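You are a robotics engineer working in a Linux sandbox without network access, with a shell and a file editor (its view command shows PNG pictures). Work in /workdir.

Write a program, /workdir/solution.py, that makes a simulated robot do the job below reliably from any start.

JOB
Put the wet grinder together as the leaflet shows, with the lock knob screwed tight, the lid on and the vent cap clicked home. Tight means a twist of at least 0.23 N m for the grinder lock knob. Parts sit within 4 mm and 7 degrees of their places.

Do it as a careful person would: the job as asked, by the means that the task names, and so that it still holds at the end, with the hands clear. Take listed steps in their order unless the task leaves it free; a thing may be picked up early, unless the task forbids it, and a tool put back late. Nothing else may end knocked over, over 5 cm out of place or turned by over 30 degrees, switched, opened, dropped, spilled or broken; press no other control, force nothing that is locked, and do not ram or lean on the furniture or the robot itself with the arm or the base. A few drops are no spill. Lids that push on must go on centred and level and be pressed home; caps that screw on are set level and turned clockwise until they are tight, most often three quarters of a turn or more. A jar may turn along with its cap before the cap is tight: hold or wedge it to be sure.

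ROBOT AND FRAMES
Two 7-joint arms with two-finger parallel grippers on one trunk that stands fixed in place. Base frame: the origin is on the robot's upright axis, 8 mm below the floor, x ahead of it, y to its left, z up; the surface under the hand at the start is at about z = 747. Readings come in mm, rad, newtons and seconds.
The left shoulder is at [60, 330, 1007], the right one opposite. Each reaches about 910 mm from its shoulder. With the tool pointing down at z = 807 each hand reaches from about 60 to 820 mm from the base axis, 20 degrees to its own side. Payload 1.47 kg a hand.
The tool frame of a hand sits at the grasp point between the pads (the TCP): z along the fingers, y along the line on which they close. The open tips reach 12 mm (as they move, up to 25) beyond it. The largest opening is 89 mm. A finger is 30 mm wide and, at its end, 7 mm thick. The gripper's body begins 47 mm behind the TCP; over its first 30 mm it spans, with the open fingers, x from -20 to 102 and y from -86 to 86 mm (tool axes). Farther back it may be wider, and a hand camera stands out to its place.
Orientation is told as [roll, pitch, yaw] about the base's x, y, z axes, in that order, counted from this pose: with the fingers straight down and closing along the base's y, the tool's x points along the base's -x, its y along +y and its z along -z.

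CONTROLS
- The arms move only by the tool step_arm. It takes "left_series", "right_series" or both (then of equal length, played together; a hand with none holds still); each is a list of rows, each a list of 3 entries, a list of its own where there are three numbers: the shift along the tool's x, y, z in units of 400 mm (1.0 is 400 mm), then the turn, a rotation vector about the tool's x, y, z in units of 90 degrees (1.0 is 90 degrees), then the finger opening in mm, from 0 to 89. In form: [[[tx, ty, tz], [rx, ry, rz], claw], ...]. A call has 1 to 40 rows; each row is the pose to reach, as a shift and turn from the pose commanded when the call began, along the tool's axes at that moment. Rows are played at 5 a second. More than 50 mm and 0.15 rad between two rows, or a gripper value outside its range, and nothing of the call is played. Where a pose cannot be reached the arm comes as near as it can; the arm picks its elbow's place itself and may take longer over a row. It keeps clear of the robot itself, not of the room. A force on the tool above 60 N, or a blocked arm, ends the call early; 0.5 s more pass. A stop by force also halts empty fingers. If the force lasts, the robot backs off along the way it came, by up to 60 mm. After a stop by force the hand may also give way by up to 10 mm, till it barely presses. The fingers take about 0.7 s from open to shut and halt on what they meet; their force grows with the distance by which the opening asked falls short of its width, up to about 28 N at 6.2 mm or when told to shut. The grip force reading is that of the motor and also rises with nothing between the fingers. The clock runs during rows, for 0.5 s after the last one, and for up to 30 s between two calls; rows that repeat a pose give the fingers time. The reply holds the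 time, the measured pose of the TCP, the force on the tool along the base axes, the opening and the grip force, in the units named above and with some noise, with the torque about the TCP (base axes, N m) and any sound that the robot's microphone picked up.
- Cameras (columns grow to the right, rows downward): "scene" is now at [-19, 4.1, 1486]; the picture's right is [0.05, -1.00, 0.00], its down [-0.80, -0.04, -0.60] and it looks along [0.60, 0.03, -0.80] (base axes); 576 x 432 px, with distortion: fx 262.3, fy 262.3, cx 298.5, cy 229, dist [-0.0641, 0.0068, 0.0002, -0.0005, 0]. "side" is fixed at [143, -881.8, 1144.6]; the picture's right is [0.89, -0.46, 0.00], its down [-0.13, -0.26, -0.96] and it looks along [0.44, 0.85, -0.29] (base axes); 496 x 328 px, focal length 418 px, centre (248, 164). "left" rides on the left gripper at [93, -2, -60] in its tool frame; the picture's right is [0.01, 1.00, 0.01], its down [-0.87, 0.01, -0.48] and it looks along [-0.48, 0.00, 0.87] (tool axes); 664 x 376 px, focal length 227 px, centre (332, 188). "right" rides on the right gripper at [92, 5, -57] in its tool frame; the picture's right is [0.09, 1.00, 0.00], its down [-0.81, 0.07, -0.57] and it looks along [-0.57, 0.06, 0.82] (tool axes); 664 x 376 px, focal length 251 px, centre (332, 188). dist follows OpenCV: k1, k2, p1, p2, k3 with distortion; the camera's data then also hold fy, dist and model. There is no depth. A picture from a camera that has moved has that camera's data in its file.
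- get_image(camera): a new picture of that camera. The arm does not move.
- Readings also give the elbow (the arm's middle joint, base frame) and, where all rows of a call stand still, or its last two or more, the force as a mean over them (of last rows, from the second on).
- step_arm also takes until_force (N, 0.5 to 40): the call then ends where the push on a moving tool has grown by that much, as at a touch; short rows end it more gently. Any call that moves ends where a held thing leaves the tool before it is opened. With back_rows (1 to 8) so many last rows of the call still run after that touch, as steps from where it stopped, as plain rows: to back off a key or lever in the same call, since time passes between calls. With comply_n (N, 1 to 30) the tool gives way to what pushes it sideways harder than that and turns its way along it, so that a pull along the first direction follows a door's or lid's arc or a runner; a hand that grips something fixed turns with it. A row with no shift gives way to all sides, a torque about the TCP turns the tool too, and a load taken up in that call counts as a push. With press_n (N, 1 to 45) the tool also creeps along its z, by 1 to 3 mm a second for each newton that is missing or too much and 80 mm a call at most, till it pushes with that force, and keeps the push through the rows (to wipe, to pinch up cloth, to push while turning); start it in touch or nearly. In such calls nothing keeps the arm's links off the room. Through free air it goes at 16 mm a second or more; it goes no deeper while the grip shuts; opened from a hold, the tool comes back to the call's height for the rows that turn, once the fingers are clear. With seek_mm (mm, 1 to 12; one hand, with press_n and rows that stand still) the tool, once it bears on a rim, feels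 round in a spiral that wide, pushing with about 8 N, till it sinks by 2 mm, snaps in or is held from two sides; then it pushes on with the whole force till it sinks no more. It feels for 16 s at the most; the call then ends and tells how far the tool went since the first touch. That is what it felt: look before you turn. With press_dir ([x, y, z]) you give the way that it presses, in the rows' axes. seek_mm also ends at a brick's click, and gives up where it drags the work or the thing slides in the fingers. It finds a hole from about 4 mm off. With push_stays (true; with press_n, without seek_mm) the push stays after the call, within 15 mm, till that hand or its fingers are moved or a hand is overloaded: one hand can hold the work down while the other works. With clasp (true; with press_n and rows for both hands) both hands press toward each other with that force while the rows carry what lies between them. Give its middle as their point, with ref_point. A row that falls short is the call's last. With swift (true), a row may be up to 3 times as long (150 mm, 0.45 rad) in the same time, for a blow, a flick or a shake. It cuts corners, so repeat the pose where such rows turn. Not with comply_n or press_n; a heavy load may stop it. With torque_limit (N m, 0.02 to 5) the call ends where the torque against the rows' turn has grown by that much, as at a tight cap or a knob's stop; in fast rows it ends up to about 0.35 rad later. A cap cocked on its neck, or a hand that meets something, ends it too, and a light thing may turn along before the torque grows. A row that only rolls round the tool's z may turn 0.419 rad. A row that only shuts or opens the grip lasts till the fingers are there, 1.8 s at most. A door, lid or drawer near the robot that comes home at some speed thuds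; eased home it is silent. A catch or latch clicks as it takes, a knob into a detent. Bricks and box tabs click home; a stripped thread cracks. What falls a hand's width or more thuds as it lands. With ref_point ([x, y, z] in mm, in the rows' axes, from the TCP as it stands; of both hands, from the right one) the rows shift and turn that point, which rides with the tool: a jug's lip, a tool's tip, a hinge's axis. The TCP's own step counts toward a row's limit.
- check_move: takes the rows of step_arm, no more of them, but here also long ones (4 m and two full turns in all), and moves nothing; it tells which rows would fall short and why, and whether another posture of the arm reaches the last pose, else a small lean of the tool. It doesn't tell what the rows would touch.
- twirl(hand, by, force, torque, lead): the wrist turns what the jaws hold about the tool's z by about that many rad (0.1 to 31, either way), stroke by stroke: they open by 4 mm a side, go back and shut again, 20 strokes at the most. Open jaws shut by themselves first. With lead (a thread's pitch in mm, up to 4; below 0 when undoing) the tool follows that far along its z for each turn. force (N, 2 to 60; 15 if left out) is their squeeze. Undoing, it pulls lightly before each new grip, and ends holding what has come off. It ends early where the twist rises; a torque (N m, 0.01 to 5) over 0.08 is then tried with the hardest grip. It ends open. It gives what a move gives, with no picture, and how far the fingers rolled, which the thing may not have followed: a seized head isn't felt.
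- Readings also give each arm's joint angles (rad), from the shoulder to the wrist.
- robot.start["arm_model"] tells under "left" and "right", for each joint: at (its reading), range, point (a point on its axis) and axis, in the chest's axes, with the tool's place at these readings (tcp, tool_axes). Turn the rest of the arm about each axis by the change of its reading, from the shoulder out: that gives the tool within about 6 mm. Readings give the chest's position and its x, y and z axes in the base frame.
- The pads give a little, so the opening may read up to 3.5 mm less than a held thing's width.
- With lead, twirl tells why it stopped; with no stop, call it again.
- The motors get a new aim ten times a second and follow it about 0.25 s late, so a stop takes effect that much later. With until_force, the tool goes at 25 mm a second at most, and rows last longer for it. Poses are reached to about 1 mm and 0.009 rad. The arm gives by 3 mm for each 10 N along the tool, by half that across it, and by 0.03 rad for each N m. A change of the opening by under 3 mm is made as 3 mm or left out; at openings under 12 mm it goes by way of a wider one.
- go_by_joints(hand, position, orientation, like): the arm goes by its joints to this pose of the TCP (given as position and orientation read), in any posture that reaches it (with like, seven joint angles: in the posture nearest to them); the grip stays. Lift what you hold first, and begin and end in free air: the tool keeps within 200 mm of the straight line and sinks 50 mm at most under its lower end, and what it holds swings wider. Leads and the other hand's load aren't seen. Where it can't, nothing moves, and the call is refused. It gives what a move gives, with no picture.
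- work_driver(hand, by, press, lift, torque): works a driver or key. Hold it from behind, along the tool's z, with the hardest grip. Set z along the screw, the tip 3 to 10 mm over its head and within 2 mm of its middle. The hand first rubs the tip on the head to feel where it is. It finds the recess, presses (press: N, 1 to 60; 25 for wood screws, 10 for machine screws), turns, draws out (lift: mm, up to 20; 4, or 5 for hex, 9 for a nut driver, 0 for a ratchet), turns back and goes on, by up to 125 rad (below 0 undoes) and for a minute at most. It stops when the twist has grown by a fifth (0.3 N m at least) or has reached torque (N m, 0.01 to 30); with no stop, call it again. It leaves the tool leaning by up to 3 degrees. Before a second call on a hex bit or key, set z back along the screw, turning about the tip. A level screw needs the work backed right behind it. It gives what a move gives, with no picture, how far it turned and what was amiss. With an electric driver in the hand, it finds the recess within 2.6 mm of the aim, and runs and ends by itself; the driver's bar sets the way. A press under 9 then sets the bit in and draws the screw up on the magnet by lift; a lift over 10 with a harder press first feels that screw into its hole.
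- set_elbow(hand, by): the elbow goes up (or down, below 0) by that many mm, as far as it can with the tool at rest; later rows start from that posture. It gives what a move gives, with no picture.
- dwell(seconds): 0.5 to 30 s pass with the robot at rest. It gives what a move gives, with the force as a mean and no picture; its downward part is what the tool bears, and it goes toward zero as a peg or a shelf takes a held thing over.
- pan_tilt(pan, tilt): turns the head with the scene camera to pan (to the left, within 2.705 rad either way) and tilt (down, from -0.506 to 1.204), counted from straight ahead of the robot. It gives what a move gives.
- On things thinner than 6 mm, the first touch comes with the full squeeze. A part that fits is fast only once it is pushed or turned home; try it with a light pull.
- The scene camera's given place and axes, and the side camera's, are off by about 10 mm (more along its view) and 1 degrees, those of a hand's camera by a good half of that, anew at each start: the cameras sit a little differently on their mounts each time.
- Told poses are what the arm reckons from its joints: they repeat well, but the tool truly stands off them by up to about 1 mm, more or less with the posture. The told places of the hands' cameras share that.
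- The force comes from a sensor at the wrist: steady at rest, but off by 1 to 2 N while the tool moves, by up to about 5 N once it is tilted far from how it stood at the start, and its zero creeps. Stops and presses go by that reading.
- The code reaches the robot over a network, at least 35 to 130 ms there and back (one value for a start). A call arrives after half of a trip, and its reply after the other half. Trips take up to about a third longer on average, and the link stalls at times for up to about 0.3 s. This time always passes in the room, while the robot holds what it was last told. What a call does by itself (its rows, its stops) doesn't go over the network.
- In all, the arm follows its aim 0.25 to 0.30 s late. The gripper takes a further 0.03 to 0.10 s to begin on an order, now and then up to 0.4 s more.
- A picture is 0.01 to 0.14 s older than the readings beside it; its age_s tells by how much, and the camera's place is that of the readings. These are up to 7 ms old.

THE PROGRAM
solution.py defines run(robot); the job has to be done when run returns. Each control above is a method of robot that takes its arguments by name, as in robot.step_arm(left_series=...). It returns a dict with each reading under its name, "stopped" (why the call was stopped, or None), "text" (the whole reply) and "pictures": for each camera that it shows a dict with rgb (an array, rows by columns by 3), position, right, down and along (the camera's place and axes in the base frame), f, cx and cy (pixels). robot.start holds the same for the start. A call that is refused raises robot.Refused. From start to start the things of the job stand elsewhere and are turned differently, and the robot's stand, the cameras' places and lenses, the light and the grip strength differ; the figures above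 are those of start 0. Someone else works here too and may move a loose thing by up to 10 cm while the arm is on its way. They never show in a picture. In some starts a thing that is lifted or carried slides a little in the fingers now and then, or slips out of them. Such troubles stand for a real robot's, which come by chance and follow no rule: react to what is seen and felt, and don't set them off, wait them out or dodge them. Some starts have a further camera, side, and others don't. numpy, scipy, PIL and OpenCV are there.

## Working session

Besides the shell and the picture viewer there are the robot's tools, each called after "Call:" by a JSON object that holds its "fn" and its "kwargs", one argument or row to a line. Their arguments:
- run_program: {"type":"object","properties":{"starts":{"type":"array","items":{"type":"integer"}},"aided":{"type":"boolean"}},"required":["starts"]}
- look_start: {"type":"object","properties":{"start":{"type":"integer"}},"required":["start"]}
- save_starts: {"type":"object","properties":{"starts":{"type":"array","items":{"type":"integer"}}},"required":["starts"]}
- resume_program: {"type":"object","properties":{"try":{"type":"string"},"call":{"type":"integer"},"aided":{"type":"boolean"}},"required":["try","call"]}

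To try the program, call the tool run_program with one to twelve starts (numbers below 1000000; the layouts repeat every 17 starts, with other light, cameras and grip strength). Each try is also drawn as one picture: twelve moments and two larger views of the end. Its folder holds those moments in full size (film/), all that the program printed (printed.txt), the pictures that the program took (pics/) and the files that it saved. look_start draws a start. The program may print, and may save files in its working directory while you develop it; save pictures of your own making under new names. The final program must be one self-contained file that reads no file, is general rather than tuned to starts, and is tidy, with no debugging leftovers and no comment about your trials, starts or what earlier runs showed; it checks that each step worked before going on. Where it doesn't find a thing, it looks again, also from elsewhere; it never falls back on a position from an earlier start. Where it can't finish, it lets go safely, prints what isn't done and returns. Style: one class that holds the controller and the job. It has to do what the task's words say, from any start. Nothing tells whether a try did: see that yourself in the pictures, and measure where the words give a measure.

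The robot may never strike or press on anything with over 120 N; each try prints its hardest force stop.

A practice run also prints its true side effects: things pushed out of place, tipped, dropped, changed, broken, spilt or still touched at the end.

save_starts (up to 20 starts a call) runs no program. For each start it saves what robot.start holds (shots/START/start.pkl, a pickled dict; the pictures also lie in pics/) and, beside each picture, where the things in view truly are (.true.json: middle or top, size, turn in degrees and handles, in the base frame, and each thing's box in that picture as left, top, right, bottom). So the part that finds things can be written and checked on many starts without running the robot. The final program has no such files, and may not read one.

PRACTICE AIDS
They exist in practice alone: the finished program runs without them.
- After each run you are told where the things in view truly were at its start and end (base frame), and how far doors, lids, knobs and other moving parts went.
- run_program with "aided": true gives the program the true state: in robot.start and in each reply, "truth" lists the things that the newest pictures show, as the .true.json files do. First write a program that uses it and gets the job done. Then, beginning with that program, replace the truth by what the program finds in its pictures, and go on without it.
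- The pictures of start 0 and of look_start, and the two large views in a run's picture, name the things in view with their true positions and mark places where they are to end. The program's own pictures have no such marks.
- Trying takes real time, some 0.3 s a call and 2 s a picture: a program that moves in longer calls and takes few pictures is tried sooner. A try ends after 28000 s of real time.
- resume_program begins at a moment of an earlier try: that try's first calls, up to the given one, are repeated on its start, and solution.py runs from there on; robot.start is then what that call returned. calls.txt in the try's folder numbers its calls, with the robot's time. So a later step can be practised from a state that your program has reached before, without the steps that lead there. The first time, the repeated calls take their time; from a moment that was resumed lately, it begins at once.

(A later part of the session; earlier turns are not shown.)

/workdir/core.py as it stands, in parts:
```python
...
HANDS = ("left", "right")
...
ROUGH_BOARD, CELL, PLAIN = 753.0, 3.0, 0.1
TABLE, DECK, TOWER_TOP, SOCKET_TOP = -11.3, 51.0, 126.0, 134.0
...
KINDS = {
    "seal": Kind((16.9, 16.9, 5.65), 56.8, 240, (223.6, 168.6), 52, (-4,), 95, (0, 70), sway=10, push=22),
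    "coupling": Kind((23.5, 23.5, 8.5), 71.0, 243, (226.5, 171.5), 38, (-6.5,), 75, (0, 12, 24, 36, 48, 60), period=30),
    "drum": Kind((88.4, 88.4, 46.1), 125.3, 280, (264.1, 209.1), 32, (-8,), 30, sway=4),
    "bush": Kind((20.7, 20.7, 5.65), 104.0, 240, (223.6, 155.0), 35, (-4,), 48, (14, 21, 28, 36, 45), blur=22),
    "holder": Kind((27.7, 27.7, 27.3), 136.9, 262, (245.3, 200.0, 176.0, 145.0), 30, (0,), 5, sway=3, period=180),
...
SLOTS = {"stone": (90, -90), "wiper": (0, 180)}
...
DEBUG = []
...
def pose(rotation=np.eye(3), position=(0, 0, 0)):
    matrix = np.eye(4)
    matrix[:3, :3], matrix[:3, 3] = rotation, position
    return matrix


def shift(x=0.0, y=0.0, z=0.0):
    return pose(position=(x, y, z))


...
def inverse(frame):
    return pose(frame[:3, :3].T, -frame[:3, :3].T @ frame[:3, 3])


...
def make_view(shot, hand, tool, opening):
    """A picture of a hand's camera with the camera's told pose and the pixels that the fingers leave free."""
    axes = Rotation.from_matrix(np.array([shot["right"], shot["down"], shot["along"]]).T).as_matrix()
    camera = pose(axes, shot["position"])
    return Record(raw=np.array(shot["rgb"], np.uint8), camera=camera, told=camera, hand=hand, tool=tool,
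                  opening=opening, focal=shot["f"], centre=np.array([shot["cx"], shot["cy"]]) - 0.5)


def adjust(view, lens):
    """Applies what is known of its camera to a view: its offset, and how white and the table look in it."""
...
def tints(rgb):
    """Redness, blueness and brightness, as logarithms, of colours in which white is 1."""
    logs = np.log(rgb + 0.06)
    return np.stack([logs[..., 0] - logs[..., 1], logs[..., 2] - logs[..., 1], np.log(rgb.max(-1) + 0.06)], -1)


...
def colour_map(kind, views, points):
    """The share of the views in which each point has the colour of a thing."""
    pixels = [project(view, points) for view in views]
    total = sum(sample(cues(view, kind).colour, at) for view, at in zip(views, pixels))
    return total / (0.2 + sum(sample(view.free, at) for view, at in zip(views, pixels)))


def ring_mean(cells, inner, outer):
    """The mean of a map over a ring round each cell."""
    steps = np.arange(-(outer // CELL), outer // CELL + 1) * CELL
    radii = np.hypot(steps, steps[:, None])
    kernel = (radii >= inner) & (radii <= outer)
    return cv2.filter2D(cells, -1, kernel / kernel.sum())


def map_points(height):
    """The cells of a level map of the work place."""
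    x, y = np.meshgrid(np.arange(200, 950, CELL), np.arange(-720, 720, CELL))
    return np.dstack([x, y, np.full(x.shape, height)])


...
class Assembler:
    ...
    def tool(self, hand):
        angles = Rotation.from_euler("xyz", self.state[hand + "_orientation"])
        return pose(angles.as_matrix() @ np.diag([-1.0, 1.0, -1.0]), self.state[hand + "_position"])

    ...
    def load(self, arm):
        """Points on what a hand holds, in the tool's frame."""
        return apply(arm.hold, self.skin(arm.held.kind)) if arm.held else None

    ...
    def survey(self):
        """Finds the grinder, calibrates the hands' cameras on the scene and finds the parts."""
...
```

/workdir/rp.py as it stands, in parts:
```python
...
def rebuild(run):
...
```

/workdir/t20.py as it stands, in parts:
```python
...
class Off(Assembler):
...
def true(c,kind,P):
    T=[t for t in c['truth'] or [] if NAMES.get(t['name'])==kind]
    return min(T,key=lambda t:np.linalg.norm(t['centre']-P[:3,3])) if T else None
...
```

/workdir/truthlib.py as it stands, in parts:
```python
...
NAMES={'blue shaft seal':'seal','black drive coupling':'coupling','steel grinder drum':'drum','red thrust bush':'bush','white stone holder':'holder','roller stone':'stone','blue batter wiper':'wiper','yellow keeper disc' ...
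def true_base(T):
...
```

```bash
cd /workdir; ls runs/039_start119/pics; cat runs/039_start119/calls.txt; cat mont.py | head -20; sed -n 150,262p src/b_vision.py
```

```text
000_left.json
000_left.png
000_right.json
000_right.png
000_scene.json
000_scene.png
000_side.json
000_side.png
006_left.json
006_left.png
010_left.json
010_left.png
013_left.json
013_left.png
1 3.5 s go_by_joints
2 7.0 s go_by_joints
3 8.7 s go_by_joints
4 9.8 s dwell
5 9.9 s get_image
6 11.8 s go_by_joints
7 12.9 s dwell
8 13.0 s get_image
9 16.1 s go_by_joints
10 17.2 s dwell
11 17.3 s get_image
import sys,cv2,numpy as np,glob,os
def mont(ims,cols,out,labels=None):
    h=max(i.shape[0] for i in ims);w=max(i.shape[1] for i in ims)
    rows=(len(ims)+cols-1)//cols
    M=np.zeros((rows*h,cols*w,3),np.uint8)
    for k,i in enumerate(ims):
        r,c=divmod(k,cols);M[r*h:r*h+i.shape[0],c*w:c*w+i.shape[1]]=i if i.ndim==3 else i[...,None]
        if labels: cv2.putText(M,str(labels[k]),(c*w+3,r*h+14),0,.5,(0,255,255),1)
    cv2.imwrite(out,M)
if __name__=='__main__':
    # out cols scale crop(x0,y0,x1,y1 or -) files
    out,cols,sc,crop=sys.argv[1:5];fs=sys.argv[5:]
    ims=[]
    for f in fs:
        i=cv2.imread(f)
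        if crop!='-':
            a,b,c,d=map(int,crop.split(','));i=i[b:d,a:c]
        ims.append(cv2.resize(i,None,fx=float(sc),fy=float(sc),interpolation=cv2.INTER_CUBIC if float(sc)>=1 else cv2.INTER_AREA))
    mont(ims,int(cols),out,[os.path.basename(f)[:-4] for f in fs])


def adjust(view, lens):
    """Applies what is known of its camera to a view: its offset, and how white and the table look in it."""
    palest = view.raw.min(2)
    white = lens.white if lens else view.raw[palest >= np.percentile(palest, 99)].mean(0)
    view.camera, view.table = (view.told @ lens.offset, tints(lens.table / white)) if lens else (view.told, None)
    view.rgb, view.cues = (view.raw / white).astype(np.float32), {}
    covered = np.ones(view.raw.shape[:2], np.uint8)
    covered[1:-1, 1:-1] = 0
    for piece in [*finger_pieces(view.opening), box_points((-20, -60, -50), (28, 60, -43), 60)]:
        pixels = project(view, apply(view.tool, piece))
        cv2.fillConvexPoly(covered, cv2.convexHull(np.clip(pixels, -3000, 3000).round().astype(np.int32)), 1)
    view.free = 1 - cv2.dilate(covered, np.ones((7, 7), np.uint8)).astype(np.float32)
    return view


def project(view, points):
    local = (points - view.camera[:3, 3]) @ view.camera[:3, :3]
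    return view.focal * local[..., :2] / np.maximum(local[..., 2:], 1) + view.centre


def sample(image, pixels, method=cv2.INTER_LINEAR):
    """An image's values at pixels; zero outside it."""
    if not pixels.size:
        return np.zeros((*pixels.shape[:-1], *image.shape[2:]))
    grid = pixels.reshape(len(pixels), -1, 2).astype(np.float32)
    return cv2.remap(image, grid, None, method).reshape(*pixels.shape[:-1], *image.shape[2:])


def lattice(directions, extent, step):
    """The points of a grid along some directions, out to a distance."""
    steps = np.arange(-(extent // step), extent // step + 1) * step
    points = np.array(list(itertools.product(steps, repeat=len(directions)))) @ np.array(directions)
    return points[np.linalg.norm(points, axis=1) < extent + step / 2]


def motion(offset):
    """The pose for three shifts and a rotation vector."""
    return pose(Rotation.from_rotvec(offset[3:6], degrees=True).as_matrix(), offset[:3])


def tints(rgb):
    """Redness, blueness and brightness, as logarithms, of colours in which white is 1."""
    logs = np.log(rgb + 0.06)
    return np.stack([logs[..., 0] - logs[..., 1], logs[..., 2] - logs[..., 1], np.log(rgb.max(-1) + 0.06)], -1)


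def likeness(shades, middle, spread):
    return (1 / (1 + (((shades - middle) / spread) ** 2).sum(-1) ** 3)).astype(np.float32)


def cues(view, kind):
    """Images that show a kind of thing in a view: its colour, the channels with its edges, and their directions."""
    if kind not in view.cues:
        smooth = cv2.GaussianBlur(view.rgb, (0, 0), 0.7)
        shades = tints(smooth)
        colour = likeness(shades, *COLOURS[kind])
        if view.table is not None:
            colour *= 1 - likeness(shades, view.table, (0.14, 0.1, 0.7))
        grey = 0.06 if kind == "stone" else 0.33
        channels = smooth @ np.float32([[grey, 0.7, -0.4], [grey, -0.7, -0.4], [grey, 0, 0.8]])
        level = cv2.GaussianBlur(view.rgb.mean(2), (0, 0), 2) + 0.15
        dy, dx = (part / level[..., None] for part in np.gradient(channels, axis=(0, 1)))
        power = cv2.dilate((dx ** 2 + dy ** 2).sum(2), np.ones((3, 3))) + 0.035 ** 2
        weight = 0.25 + 0.75 * cv2.dilate(colour, np.ones((5, 5)))
        grain = np.dstack([(dx ** 2 - dy ** 2).sum(2), 2 * (dx * dy).sum(2)]) * (weight / power)[..., None]
        view.cues = {kind: Record(colour=colour * view.free, channels=channels, level=level, weight=weight * view.free,
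                                  grain=cv2.GaussianBlur(grain, (0, 0), 0.6) * view.free[..., None])}
    return view.cues[kind]


def colour_map(kind, views, points):
    """The share of the views in which each point has the colour of a thing."""
    pixels = [project(view, points) for view in views]
    total = sum(sample(cues(view, kind).colour, at) for view, at in zip(views, pixels))
    return total / (0.2 + sum(sample(view.free, at) for view, at in zip(views, pixels)))


def ring_mean(cells, inner, outer):
    """The mean of a map over a ring round each cell."""
    steps = np.arange(-(outer // CELL), outer // CELL + 1) * CELL
    radii = np.hypot(steps, steps[:, None])
    kernel = (radii >= inner) & (radii <= outer)
    return cv2.filter2D(cells, -1, kernel / kernel.sum())


def map_points(height):
    """The cells of a level map of the work place."""
    x, y = np.meshgrid(np.arange(200, 950, CELL), np.arange(-720, 720, CELL))
    return np.dstack([x, y, np.full(x.shape, height)])


def drawn(view, solids, others):
    """The visible edge points of placed solids, their pixels, and the edges' normals in the picture."""
    points, directions = edges(solids, view.camera[:3, 3], others)
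    pixels = project(view, points)
    return points, pixels, unit(project(view, points + 0.1 * directions) - pixels)[:, ::-1] * (1, -1)


def support(kind, frame, scale, views, others, shifts=np.zeros((1, 3))):
    """How well the views show a thing's edges, for each shift of its pose."""
    total, count = np.zeros(len(shifts)), np.full(len(shifts), 12.0)
    for view in views:
        points, _, normals = drawn(view, placed(kind, frame, scale), others)
        if len(points):
            pixels, (u, v) = project(view, points + shifts[:, None]), normals.T
            total += (sample(cues(view, kind).grain, pixels) * np.c_[u * u - v * v, 2 * u * v]).sum((1, 2))
            count += sample(view.free, pixels).sum(1)
    return total / count


def nearest_edges(view, kind, pixels, normals, reach):
```

Call:
{"fn": "save_starts", "kwargs": {
  "starts": [114,117,119]
}}

```text
shots/114: start.pkl, pics/000_scene.true.json, pics/000_right.true.json, pics/000_left.true.json, pics/000_side.true.json
shots/117: start.pkl, pics/000_scene.true.json, pics/000_right.true.json, pics/000_left.true.json, pics/000_side.true.json
shots/119: start.pkl, pics/000_scene.true.json, pics/000_right.true.json, pics/000_left.true.json, pics/000_side.true.json
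```

```bash
cd /workdir && python mont.py v/m119.png 2 1 - runs/039_start119/pics/0{06,10,13}_left.png runs/039_start119/pics/000_right.png && grep -n "^COLOURS" -A16 src/b_vision.py
```

```text
73:COLOURS = {
74-    **dict.fromkeys(("base", "bench", "grinder", "fingers"), ((0, 0, 0), (9, 9, 9))),
75-    **dict.fromkeys(("coupling", "knob"), ((0, 0, -1.4), (0.15, 0.13, 0.75))),
76-    **dict.fromkeys(("disc", "vent"), ((0, 0, -0.05), (0.13, 0.13, 0.6))),
77-    "housing": ((0.6, 0.07, -0.3), (0.42, 0.13, 0.8)),
78-    "board": ((-0.31, -0.14, -0.65), (0.17, 0.15, 0.7)),
79-    "seal": ((-0.34, 0.58, -0.6), (0.22, 0.2, 1.2)),
80-    "drum": ((0, 0, -0.55), (0.17, 0.15, 0.8)),
81-    "bush": ((0.85, -0.25, -0.25), (0.32, 0.45, 0.8)),
82-    "holder": ((0, 0, -0.1), (0.13, 0.13, 0.8)),
83-    "stone": ((0, 0, -0.8), (0.12, 0.12, 1.1)),
84-    "wiper": ((-0.52, 0.3, -0.4), (0.35, 0.18, 1.2)),
85-    "keeper": ((0.17, -0.95, -0.05), (0.2, 0.55, 0.55)),
86-    "spring": ((-0.02, 0, -0.6), (0.16, 0.15, 1.1)),
87-    "collar": ((0.23, -0.78, -0.7), (0.2, 0.33, 0.9)),
88-    "lid": ((0.72, 0.03, -0.75), (0.37, 0.17, 0.7)),
89-}
```

View /workdir/v/m119.png

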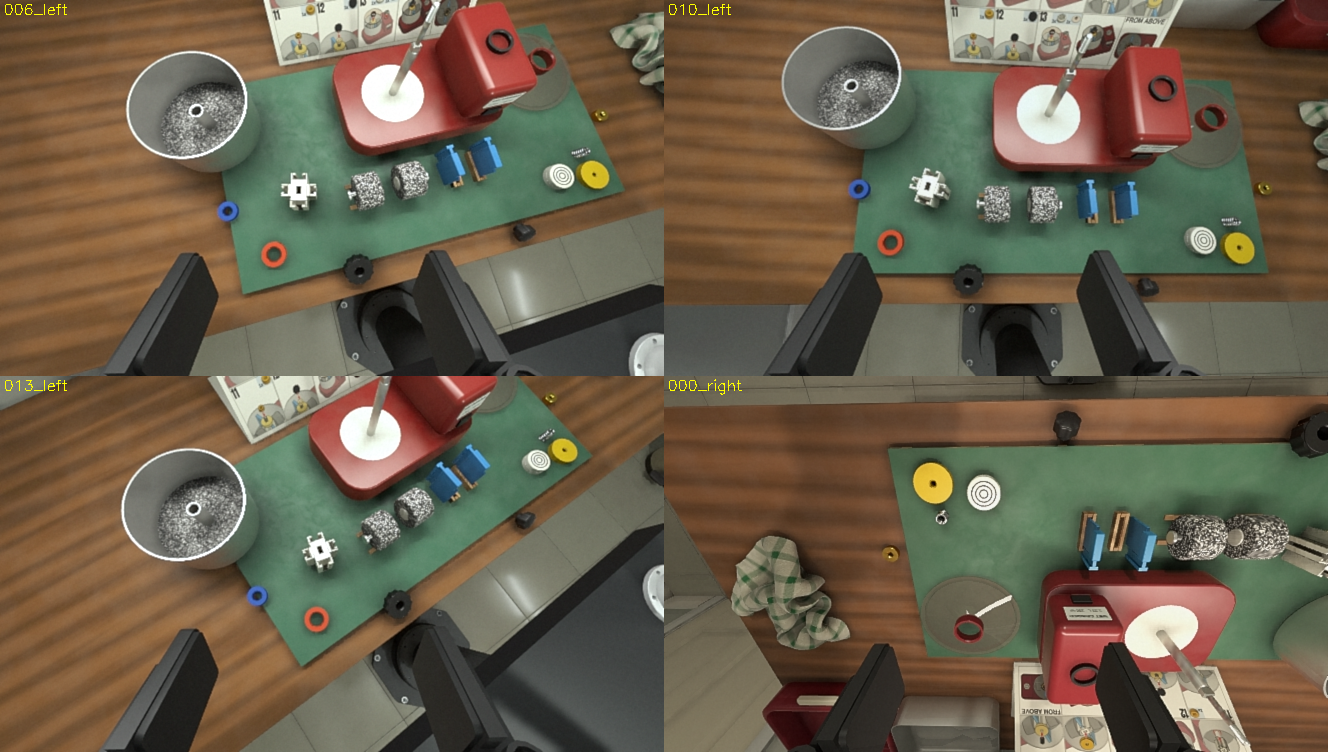

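```bash
cd /workdir && cat > t59.py <<'E'
import json,glob,cv2,os
from t20 import *
run='039_start119';S=pickle.load(open('shots/119/start.pkl','rb'))
class Rb: pass
Rb.start=S;A=Off(Rb)
inv={h:inverse(make_view(S['pictures'][h],h,A.tool(h),89).camera)@A.tool(h) for h in HANDS}
vs=[]
for n in (6,10,13):
    f=f'runs/{run}/pics/{n:03d}_left.png';c=json.load(open(f[:-3]+'json'));c['rgb']=cv2.imread(f)[...,::-1]
    v=make_view(c,'left',None,89);v.tool=v.camera@inv['left'];vs.append(adjust(v,None))
v=vs[1];sh=tints(cv2.GaussianBlur(v.rgb,(0,0),1))
for n,(x,y) in dict(h1=(345,100),h2=(380,155),h3=(430,150),h4=(420,80),disc=(400,125),board=(280,130)).items(): print(n,v.raw[y,x],sh[y,x].round(2))
p=map_points(ROUGH_BOARD+DECK);d=ring_mean(colour_map('disc',vs,p),0,54);h=ring_mean(colour_map('housing',vs,p),62,82);k=(d*h).argmax();print(d.flat[k],h.flat[k],p.reshape(-1,3)[k])
E
python t59.py; python - <<'E'
import json
for t in json.load(open('/workdir/shots/119/pics/000_right.true.json')) if True else []:
    print(str(t)[:260]) if 'knob' in str(t) or 'base' in str(t) else None
E
```

```text
h1 [172  99  90] [ 0.54 -0.05 -0.22]
h2 [204 162 156] [ 0.25 -0.01 -0.06]
h3 [152  94  87] [ 0.46 -0.05 -0.35]
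h4 [146  55  48] [ 0.87 -0.09 -0.37]
disc [228 240 229] [-0.   -0.02  0.04]
board [ 84 117  94] [-0.26 -0.17 -0.6 ]
0.8980512 0.23606448 [668.   3. 804.]
```

Call:
{"fn": "save_starts", "kwargs": {
  "starts": [500,501,502,503,504,505,506,507,508,509,510,511,512,513,514,515,516,517,518,519]
}}

```text
shots/500: start.pkl, pics/000_scene.true.json, pics/000_right.true.json, pics/000_left.true.json, pics/000_side.true.json
shots/501: start.pkl, pics/000_scene.true.json, pics/000_right.true.json, pics/000_left.true.json, pics/000_side.true.json
shots/502: start.pkl, pics/000_scene.true.json, pics/000_right.true.json, pics/000_left.true.json, pics/000_side.true.json
shots/503: start.pkl, pics/000_scene.true.json, pics/000_right.true.json, pics/000_left.true.json, pics/000_side.true.json
shots/504: start.pkl, pics/000_scene.true.json, pics/000_right.true.json, pics/000_left.true.json, pics/000_side.true.json
shots/505: start.pkl, pics/000_scene.true.json, pics/000_right.true.json, pics/000_left.true.json, pics/000_side.true.json
shots/506: start.pkl, pics/000_scene.true.json, pics/000_right.true.json, pics/000_left.true.json, pics/000_side.true.json
shots/507: start.pkl, pics/000_scene.true.json, pics/000_right.true.json, pics/000_left.true.json, pics/000_side.true.json
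shots/508: start.pkl, pics/000_scene.true.json, pics/000_right.true.json, pics/000_left.true.json, pics/000_side.true.json
shots/509: start.pkl, pics/000_scene.true.json, pics/000_right.true.json, pics/000_left.true.json, pics/000_side.true.json
shots/510: start.pkl, pics/000_scene.true.json, pics/000_right.true.json, pics/000_left.true.json, pics/000_side.true.json
shots/511: start.pkl, pics/000_scene.true.json, pics/000_right.true.json, pics/000_left.true.json, pics/000_side.true.json
shots/512: start.pkl, pics/000_scene.true.json, pics/000_right.true.json, pics/000_left.true.json, pics/000_side.true.json
shots/513: start.pkl, pics/000_scene.true.json, pics/000_right.true.json, pics/000_left.true.json, pics/000_side.true.json
shots/514: start.pkl, pics/000_scene.true.json, pics/000_right.true.json, pics/000_left.true.json, pics/000_side.true.json
shots/515: start.pkl, pics/000_scene.true.json, pics/000_right.true.json, pics/000_left.true.json, pics/000_side.true.json
shots/516: start.pkl, pics/000_scene.true.json, pics/000_right.true.json, pics/000_left.true.json, pics/000_side.true.json
shots/517: start.pkl, pics/000_scene.true.json, pics/000_right.true.json, pics/000_left.true.json, pics/000_side.true.json
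shots/518: start.pkl, pics/000_scene.true.json, pics/000_right.true.json, pics/000_left.true.json, pics/000_side.true.json
shots/519: start.pkl, pics/000_scene.true.json, pics/000_right.true.json, pics/000_left.true.json, pics/000_side.true.json
```

```bash
cd /workdir; head -c 900 shots/119/pics/000_right.true.json; echo; cat truthlib.py | cut -c1-220; cat t20.py | cut -c1-220; python -c "
import json
d=json.load(open('shots/119/pics/000_right.true.json'))
print(type(d), list(d)[:5] if isinstance(d,dict) else len(d))"
```

```text
{"time_s": 0.0, "things": [{"name": "blue shaft seal", "centre": [533.0, 343.0, 764.0], "size": [34.0, 34.0, 11.0], "yaw": 130.0, "tilt": 0, "foot_top_z": [759.0, 770.0]}, {"name": "black drive coupling", "centre": [377.0, 147.0, 764.0], "size": [47.0, 47.0, 17.0], "yaw": -71.0, "tilt": 23, "foot_top_z": [745.0, 784.0], "box": [625, 35, 664, 83]}, {"name": "steel grinder drum", "centre": [698.0, 341.0, 805.0], "size": [176.0, 176.0, 92.0], "yaw": 119.0, "tilt": 0, "foot_top_z": [759.0, 851.0], "box": [609, 218, 664, 322]}, {"name": "red thrust bush", "centre": [440.0, 281.0, 764.0], "size": [41.0, 41.0, 11.0], "yaw": 101.0, "tilt": 0, "foot_top_z": [759.0, 770.0]}, {"name": "white stone holder", "centre": [529.0, 211.0, 786.0], "size": [55.0, 55.0, 54.0], "yaw": 165.0, "tilt": 0, "foot_top_z": [759.0, 813.0], "box": [616, 150, 664, 202]}, {"name": "roller stone", "centre": [503.0, 106.0,
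import numpy as np,pickle
from core import *
np.set_printoptions(precision=2,suppress=True,linewidth=170)
NAMES={'blue shaft seal':'seal','black drive coupling':'coupling','steel grinder drum':'drum','red thrust bush':'bush','white stone holder':'holder','roller stone':'stone','blue batter wiper':'wiper','yellow keeper disc'
def true_base(T):
    s=np.mean([t['size'][0]/n for t in T for k,n in (('drum',176.3),('lid',182),('base',291),('board',749)) if t['name'].endswith(k)])
    for t in T:
        if t['name'].endswith('base'): return shift(*t['centre'][:2],t['centre'][2]-109.3*s)@turn('z',t['yaw']+90)@shift(0,46.9*s),s
    for t in T:
        if t['name'].endswith('board'): return shift(*t['centre'][:2],t['centre'][2]-.9*s)@turn('z',t['yaw']+90)@shift(80.2*s,37.5*s),s
    st=[t for t in T if t['name']=='roller stone'];c=np.mean([t['centre'] for t in st],0)
    yaw=np.mean([(t['yaw']+90)%180-90 for t in st])
    return shift(c[0],c[1],c[2]-31*s)@turn('z',yaw)@shift(159*s,-52.4*s),s
def true_pose(t,base,s):
    k=NAMES[t['name']]
    P=shift(*t['centre'])@turn('z',t['yaw']+{'stone':90,'wiper':180}.get(k,0))
    if k not in('stone','wiper') and t['tilt']>2:
        q=(inverse(base)@P)[:2,3]/s+(80.2,37.5);e=abs(q)-(196.5,374.5);i=np.argmax(e)
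        out=base[:3,i]*np.sign(q[i])
        P[:3,:3]=Rotation.from_rotvec(np.cross(UP,out)*np.radians(t['tilt'])).as_matrix()@P[:3,:3]
    return k,P
def desc(T):
    z=T[:3,2];return f"{T[:3,3].round(1)} az {np.degrees(np.arctan2(T[0,1],-T[1,1])):.0f} lean {np.degrees(np.arcsin(T[2,0])):.0f} roll {np.degrees(np.arcsin(T[2,1])):.0f}"
def thaw(b):
    base,scale,parts,arms=pickle.loads(b)
    for p in parts:
        p.__dict__.setdefault('pulls',[])
        if not hasattr(p,'fastenings'): p.fastenings=0 if p.fast else FASTENINGS[p.kind]
        if not hasattr(p,'slot'):
            p.slot=p.setbacks=0
            if p.done and p.kind in SLOTS: p.slot=min(SLOTS[p.kind],key=lambda s:abs((heading(base)+180+s-heading(p.pose)+180)%360-180))
    return base,scale,parts,arms
# offline: in-hand fits on saved shots.  usage: t20.py kind-regex runs...
import sys,re,glob,pickle
from truthlib import *
class R: start=pickle.load(open('shots/0/start.pkl','rb'))
def shots(run):
    f=open(f'runs/{run}/shots.pkl','rb');i=0
    while True:
        try: c=pickle.load(f)
        except Exception: return
        c['i']=i;i+=1;yield c
class Off(Assembler):
    def trace(s,what,kind,score=0,P=None,Q=None): s.last=(score,P,Q)
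    def note(s,*a): pass
def setup(c):
    A=Off(R);A.base,A.scale,A.parts,A.arms=thaw(c['belief']);A.state.update(c['state']);arm=A.arms[c['cam']]
    return A,arm,adjust(make_view(c,arm.name,A.tool(arm.name),float(A.reading(arm,'opening'))),arm.lens)
def true(c,kind,P):
    T=[t for t in c['truth'] or [] if NAMES.get(t['name'])==kind]
    return min(T,key=lambda t:np.linalg.norm(t['centre']-P[:3,3])) if T else None
def runs(pats): return [d.split('/')[1] for p in pats for d in sorted(glob.glob(f'runs/{p}*'))]
if __name__=='__main__':
  for run in runs(sys.argv[2:]):
    for c in shots(run):
        if 'belief' not in c or not re.search(sys.argv[1],c['tag']) or not pickle.loads(c['belief'])[3][c['cam']].held: continue
        A,arm,v=setup(c);B=v.tool@arm.hold;A.sight_held(arm,v);P=v.tool@arm.hold;t=true(c,arm.held.kind,P)
        ax=turn("z", heading(v.tool @ turn("z", 90)) - 90)[:3,:3]
        if t: print(run,c['i'],arm.held.kind,round(A.last[0],2),'before',((B[:3,3]-t['centre'])@ax).round(1),'after',((P[:3,3]-t['centre'])@ax).round(1),'tilt',round(angle_between(P[:3,2],UP),1),t['tilt'])
<class 'dict'> ['time_s', 'things']
```

Call:
{"fn": "save_starts", "kwargs": {
  "starts": [520,521,522,523,524,525,526,527,528,529,530,531,532,533,534,535,536,537,538,539]
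}}

```text
shots/520: start.pkl, pics/000_scene.true.json, pics/000_right.true.json, pics/000_left.true.json, pics/000_side.true.json
shots/521: start.pkl, pics/000_scene.true.json, pics/000_right.true.json, pics/000_left.true.json, pics/000_side.true.json
shots/522: start.pkl, pics/000_scene.true.json, pics/000_right.true.json, pics/000_left.true.json, pics/000_side.true.json
shots/523: start.pkl, pics/000_scene.true.json, pics/000_right.true.json, pics/000_left.true.json, pics/000_side.true.json
shots/524: start.pkl, pics/000_scene.true.json, pics/000_right.true.json, pics/000_left.true.json, pics/000_side.true.json
shots/525: start.pkl, pics/000_scene.true.json, pics/000_right.true.json, pics/000_left.true.json, pics/000_side.true.json
shots/526: start.pkl, pics/000_scene.true.json, pics/000_right.true.json, pics/000_left.true.json, pics/000_side.true.json
shots/527: start.pkl, pics/000_scene.true.json, pics/000_right.true.json, pics/000_left.true.json, pics/000_side.true.json
shots/528: start.pkl, pics/000_scene.true.json, pics/000_right.true.json, pics/000_left.true.json, pics/000_side.true.json
shots/529: start.pkl, pics/000_scene.true.json, pics/000_right.true.json, pics/000_left.true.json, pics/000_side.true.json
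shots/530: start.pkl, pics/000_scene.true.json, pics/000_right.true.json, pics/000_left.true.json, pics/000_side.true.json
shots/531: start.pkl, pics/000_scene.true.json, pics/000_right.true.json, pics/000_left.true.json, pics/000_side.true.json
shots/532: start.pkl, pics/000_scene.true.json, pics/000_right.true.json, pics/000_left.true.json, pics/000_side.true.json
shots/533: start.pkl, pics/000_scene.true.json, pics/000_right.true.json, pics/000_left.true.json, pics/000_side.true.json
shots/534: start.pkl, pics/000_scene.true.json, pics/000_right.true.json, pics/000_left.true.json, pics/000_side.true.json
shots/535: start.pkl, pics/000_scene.true.json, pics/000_right.true.json, pics/000_left.true.json, pics/000_side.true.json
shots/536: start.pkl, pics/000_scene.true.json, pics/000_right.true.json, pics/000_left.true.json, pics/000_side.true.json
shots/537: start.pkl, pics/000_scene.true.json, pics/000_right.true.json, pics/000_left.true.json, pics/000_side.true.json
shots/538: start.pkl, pics/000_scene.true.json, pics/000_right.true.json, pics/000_left.true.json, pics/000_side.true.json
shots/539: start.pkl, pics/000_scene.true.json, pics/000_right.true.json, pics/000_left.true.json, pics/000_side.true.json
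```

Call:
{"fn": "save_starts", "kwargs": {
  "starts": [540,541,542,543,544,545,546,547,548,549,550,551,552,553,554,555,556,557,558,559]
}}

```text
shots/540: start.pkl, pics/000_scene.true.json, pics/000_right.true.json, pics/000_left.true.json, pics/000_side.true.json
shots/541: start.pkl, pics/000_scene.true.json, pics/000_right.true.json, pics/000_left.true.json, pics/000_side.true.json
shots/542: start.pkl, pics/000_scene.true.json, pics/000_right.true.json, pics/000_left.true.json, pics/000_side.true.json
shots/543: start.pkl, pics/000_scene.true.json, pics/000_right.true.json, pics/000_left.true.json, pics/000_side.true.json
shots/544: start.pkl, pics/000_scene.true.json, pics/000_right.true.json, pics/000_left.true.json, pics/000_side.true.json
shots/545: start.pkl, pics/000_scene.true.json, pics/000_right.true.json, pics/000_left.true.json, pics/000_side.true.json
shots/546: start.pkl, pics/000_scene.true.json, pics/000_right.true.json, pics/000_left.true.json, pics/000_side.true.json
shots/547: start.pkl, pics/000_scene.true.json, pics/000_right.true.json, pics/000_left.true.json, pics/000_side.true.json
shots/548: start.pkl, pics/000_scene.true.json, pics/000_right.true.json, pics/000_left.true.json, pics/000_side.true.json
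shots/549: start.pkl, pics/000_scene.true.json, pics/000_right.true.json, pics/000_left.true.json, pics/000_side.true.json
shots/550: start.pkl, pics/000_scene.true.json, pics/000_right.true.json, pics/000_left.true.json, pics/000_side.true.json
shots/551: start.pkl, pics/000_scene.true.json, pics/000_right.true.json, pics/000_left.true.json, pics/000_side.true.json
shots/552: start.pkl, pics/000_scene.true.json, pics/000_right.true.json, pics/000_left.true.json, pics/000_side.true.json
shots/553: start.pkl, pics/000_scene.true.json, pics/000_right.true.json, pics/000_left.true.json, pics/000_side.true.json
shots/554: start.pkl, pics/000_scene.true.json, pics/000_right.true.json, pics/000_left.true.json, pics/000_side.true.json
shots/555: start.pkl, pics/000_scene.true.json, pics/000_right.true.json, pics/000_left.true.json, pics/000_side.true.json
shots/556: start.pkl, pics/000_scene.true.json, pics/000_right.true.json, pics/000_left.true.json, pics/000_side.true.json
shots/557: start.pkl, pics/000_scene.true.json, pics/000_right.true.json, pics/000_left.true.json, pics/000_side.true.json
shots/558: start.pkl, pics/000_scene.true.json, pics/000_right.true.json, pics/000_left.true.json, pics/000_side.true.json
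shots/559: start.pkl, pics/000_scene.true.json, pics/000_right.true.json, pics/000_left.true.json, pics/000_side.true.json
```

Call:
{"fn": "save_starts", "kwargs": {
  "starts": [560,561,562,563,564,565,566,567,568,569,570,571,572,573,574,575,576,577,578,579]
}}

```text
shots/560: start.pkl, pics/000_scene.true.json, pics/000_right.true.json, pics/000_left.true.json, pics/000_side.true.json
shots/561: start.pkl, pics/000_scene.true.json, pics/000_right.true.json, pics/000_left.true.json, pics/000_side.true.json
shots/562: start.pkl, pics/000_scene.true.json, pics/000_right.true.json, pics/000_left.true.json, pics/000_side.true.json
shots/563: start.pkl, pics/000_scene.true.json, pics/000_right.true.json, pics/000_left.true.json, pics/000_side.true.json
shots/564: start.pkl, pics/000_scene.true.json, pics/000_right.true.json, pics/000_left.true.json, pics/000_side.true.json
shots/565: start.pkl, pics/000_scene.true.json, pics/000_right.true.json, pics/000_left.true.json, pics/000_side.true.json
shots/566: start.pkl, pics/000_scene.true.json, pics/000_right.true.json, pics/000_left.true.json, pics/000_side.true.json
shots/567: start.pkl, pics/000_scene.true.json, pics/000_right.true.json, pics/000_left.true.json, pics/000_side.true.json
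shots/568: start.pkl, pics/000_scene.true.json, pics/000_right.true.json, pics/000_left.true.json, pics/000_side.true.json
shots/569: start.pkl, pics/000_scene.true.json, pics/000_right.true.json, pics/000_left.true.json, pics/000_side.true.json
shots/570: start.pkl, pics/000_scene.true.json, pics/000_right.true.json, pics/000_left.true.json, pics/000_side.true.json
shots/571: start.pkl, pics/000_scene.true.json, pics/000_right.true.json, pics/000_left.true.json, pics/000_side.true.json
shots/572: start.pkl, pics/000_scene.true.json, pics/000_right.true.json, pics/000_left.true.json, pics/000_side.true.json
shots/573: start.pkl, pics/000_scene.true.json, pics/000_right.true.json, pics/000_left.true.json, pics/000_side.true.json
shots/574: start.pkl, pics/000_scene.true.json, pics/000_right.true.json, pics/000_left.true.json, pics/000_side.true.json
shots/575: start.pkl, pics/000_scene.true.json, pics/000_right.true.json, pics/000_left.true.json, pics/000_side.true.json
shots/576: start.pkl, pics/000_scene.true.json, pics/000_right.true.json, pics/000_left.true.json, pics/000_side.true.json
shots/577: start.pkl, pics/000_scene.true.json, pics/000_right.true.json, pics/000_left.true.json, pics/000_side.true.json
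shots/578: start.pkl, pics/000_scene.true.json, pics/000_right.true.json, pics/000_left.true.json, pics/000_side.true.json
shots/579: start.pkl, pics/000_scene.true.json, pics/000_right.true.json, pics/000_left.true.json, pics/000_side.true.json
```

```bash
cd /workdir && cat > t60.py <<'E'
# start poses over all saved starts: tilts per layout
import json,glob,collections
from truthlib import *
def things(s):
    T={}
    for f in glob.glob(f'shots/{s}/pics/*.true.json'):
        for t in json.load(open(f))['things']:
            if 'centre' in t: T[(t['name'],tuple(t['centre']))]=t
    return list(T.values())
ALL=sorted(int(d.split('/')[1]) for d in glob.glob('shots/*'))
if __name__=='__main__':
  for L in range(17):
    d=collections.defaultdict(list);pos=collections.defaultdict(list);xs=[]
    for s in ALL:
        if s%17!=L: continue
        T=things(s);B,sc=true_base(T);xs.append(B[:2,3])
        for t in T:
            k=NAMES.get(t['name'])
            if k in KINDS:
                d[k].append(t['tilt']);pos[k].append((inverse(B)@shift(*t['centre']))[:2,3]/sc)
    print(L,len(xs),np.min(xs,0).round(),np.max(xs,0).round(),{k:v for k,v in d.items() if max(v)>4 and k!='stone'},'spread',{k:int(np.ptp(v,axis=0).max()) for k,v in pos.items() if k not in SLOTS and np.ptp(v,axis=0).max()>15})
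E
python t60.py
```

```text
0 10 [660.   6.] [660.   6.] {'coupling': [23, 23, 23, 23, 23, 23, 23, 23, 23, 23], 'knob': [10, 9, 10, 0, 50, 10, 10, 10, 0, 0]} spread {}
1 9 [751. -19.] [752. -15.] {'seal': [33, 33, 33, 33, 33, 33, 33, 33, 32], 'knob': [0, 0, 0, 47, 0, 0, 0, 0, 0]} spread {'knob': 18}
2 5 [614.  72.] [614.  72.] {'lid': [6, 6, 6, 6, 6], 'knob': [10, 0, 10, 10, 10]} spread {}
3 5 [656.  44.] [657.  45.] {'coupling': [17, 17, 17, 17, 17], 'bush': [17, 17, 16, 18, 18]} spread {}
4 5 [617.  19.] [618.  20.] {} spread {}
5 5 [690.   6.] [692.   9.] {'seal': [0, 22, 0, 0, 0]} spread {}
6 5 [607.  51.] [608.  51.] {'bush': [17, 16, 17, 16, 17]} spread {}
7 6 [ 606. -126.] [ 608. -126.] {'coupling': [16, 16, 16, 16, 16, 16]} spread {}
8 6 [658.  34.] [659.  35.] {} spread {}
9 6 [590.  47.] [591.  48.] {} spread {}
10 6 [586. 136.] [587. 136.] {} spread {}
11 6 [627.  69.] [628.  69.] {'keeper': [21, 21, 21, 21, 21, 21]} spread {}
12 7 [581.  63.] [581.  63.] {'knob': [0, 0, 0, 10, 10, 9, 10]} spread {}
13 6 [662.  58.] [663.  77.] {'collar': [41, 41, 41, 41, 41, 41]} spread {'drum': 17, 'holder': 16, 'collar': 22, 'lid': 19, 'knob': 19, 'vent': 26}
14 6 [591.  95.] [591.  95.] {'coupling': [17, 17, 17, 17, 17, 17]} spread {}
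15 8 [708.  -5.] [708.  -4.] {} spread {}
16 6 [651.  84.] [652.  84.] {'coupling': [22, 22, 22, 22, 22, 22]} spread {}
```

```bash
cd /workdir && cat > t61.py <<'E'
from rp import *
from t60 import things
for run in sys.argv[1:]:
    core.DEBUG.clear()
    c=f'runs/{run}/survey.pkl'
    if os.path.exists(c): os.remove(c)
    A,view=rebuild(run);T=things(int(run.split('start')[1]))
    for p in A.parts:
        t=min((t for t in T if NAMES.get(t['name'])==p.kind),key=lambda t:np.linalg.norm(t['centre']-p.pose[:3,3]) if p.pose is not None else 0)
        e=None if p.pose is None else (p.pose[:3,3]-t['centre']).round(1)
        if e is None or np.linalg.norm(e)>3.5 or p.kind=='collar':
            print(run,p.kind,e,t['centre'],[(round(float(w),2),round(float(s),2),f[:3,3].round().tolist()) for k,w,s,f in core.DEBUG if k==p.kind])
E
(OMP_NUM_THREADS=1 python t61.py 039_start117 > /tmp/a.txt 2>&1 & OMP_NUM_THREADS=1 python t61.py 039_start114 > /tmp/b.txt 2>&1; wait); cat /tmp/a.txt /tmp/b.txt; ls runs/039_start117/pics/*.png | wc -l; ls runs/039_start114/pics/*.png | wc -l
```

```text
039_start117 lid [  6.8  -7.6 -12.1] [653.0, -410.0, 766.0] [(0.23, 0.16, [660.0, -418.0, 754.0]), (0.23, 0.15, [658.0, -417.0, 763.0]), (0.22, -0.02, [813.0, -137.0, 765.0]), (0.22, 0.01, [809.0, -133.0, 765.0]), (0.18, 0.21, [654.0, -411.0, 765.0]), (0.18, 0.02, [782.0, -178.0, 765.0]), (0.18, 0.03, [790.0, -187.0, 766.0]), (0.16, 0.03, [789.0, -123.0, 765.0]), (0.16, -0.0, [808.0, -117.0, 764.0]), (0.13, 0.05, [644.0, -397.0, 765.0]), (0.12, 0.0, [658.0, -228.0, 765.0])]
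039_start117 collar [228.4 349.5  -9. ] [639.0, -221.0, 749.0] [(0.36, 0.04, [512.0, -719.0, 737.0]), (0.34, 0.03, [858.0, 138.0, 749.0]), (0.34, 0.05, [858.0, 130.0, 737.0]), (0.34, 0.2, [867.0, 128.0, 740.0]), (0.32, 0.07, [398.0, 53.0, 737.0]), (0.3, 0.1, [645.0, -730.0, 737.0]), (0.29, 0.11, [407.0, 127.0, 737.0]), (0.29, 0.09, [477.0, 692.0, 737.0]), (0.27, 0.09, [397.0, 46.0, 737.0])]
039_start114 collar [0.5 0.1 0.1] [369.0, -326.0, 748.0] [(0.79, 0.51, [369.0, -326.0, 748.0])]
227
129
```

```bash
cd /workdir && ls runs/039_start117/pics/*.png | sed -n 5,17p | xargs -n1 basename | tr '\n' ' '; F=($(ls runs/039_start117/pics/*.png | grep -v 000_)); python mont.py v/m117.png 2 1 - ${F[0]} ${F[6]} ${F[9]} ${F[11]}
```

```text
006_left.png 010_left.png 015_left.png 018_left.png 022_left.png 025_left.png 030_right.png 034_right.png 039_right.png 042_right.png 046_right.png 049_right.png 056_left.png 
```

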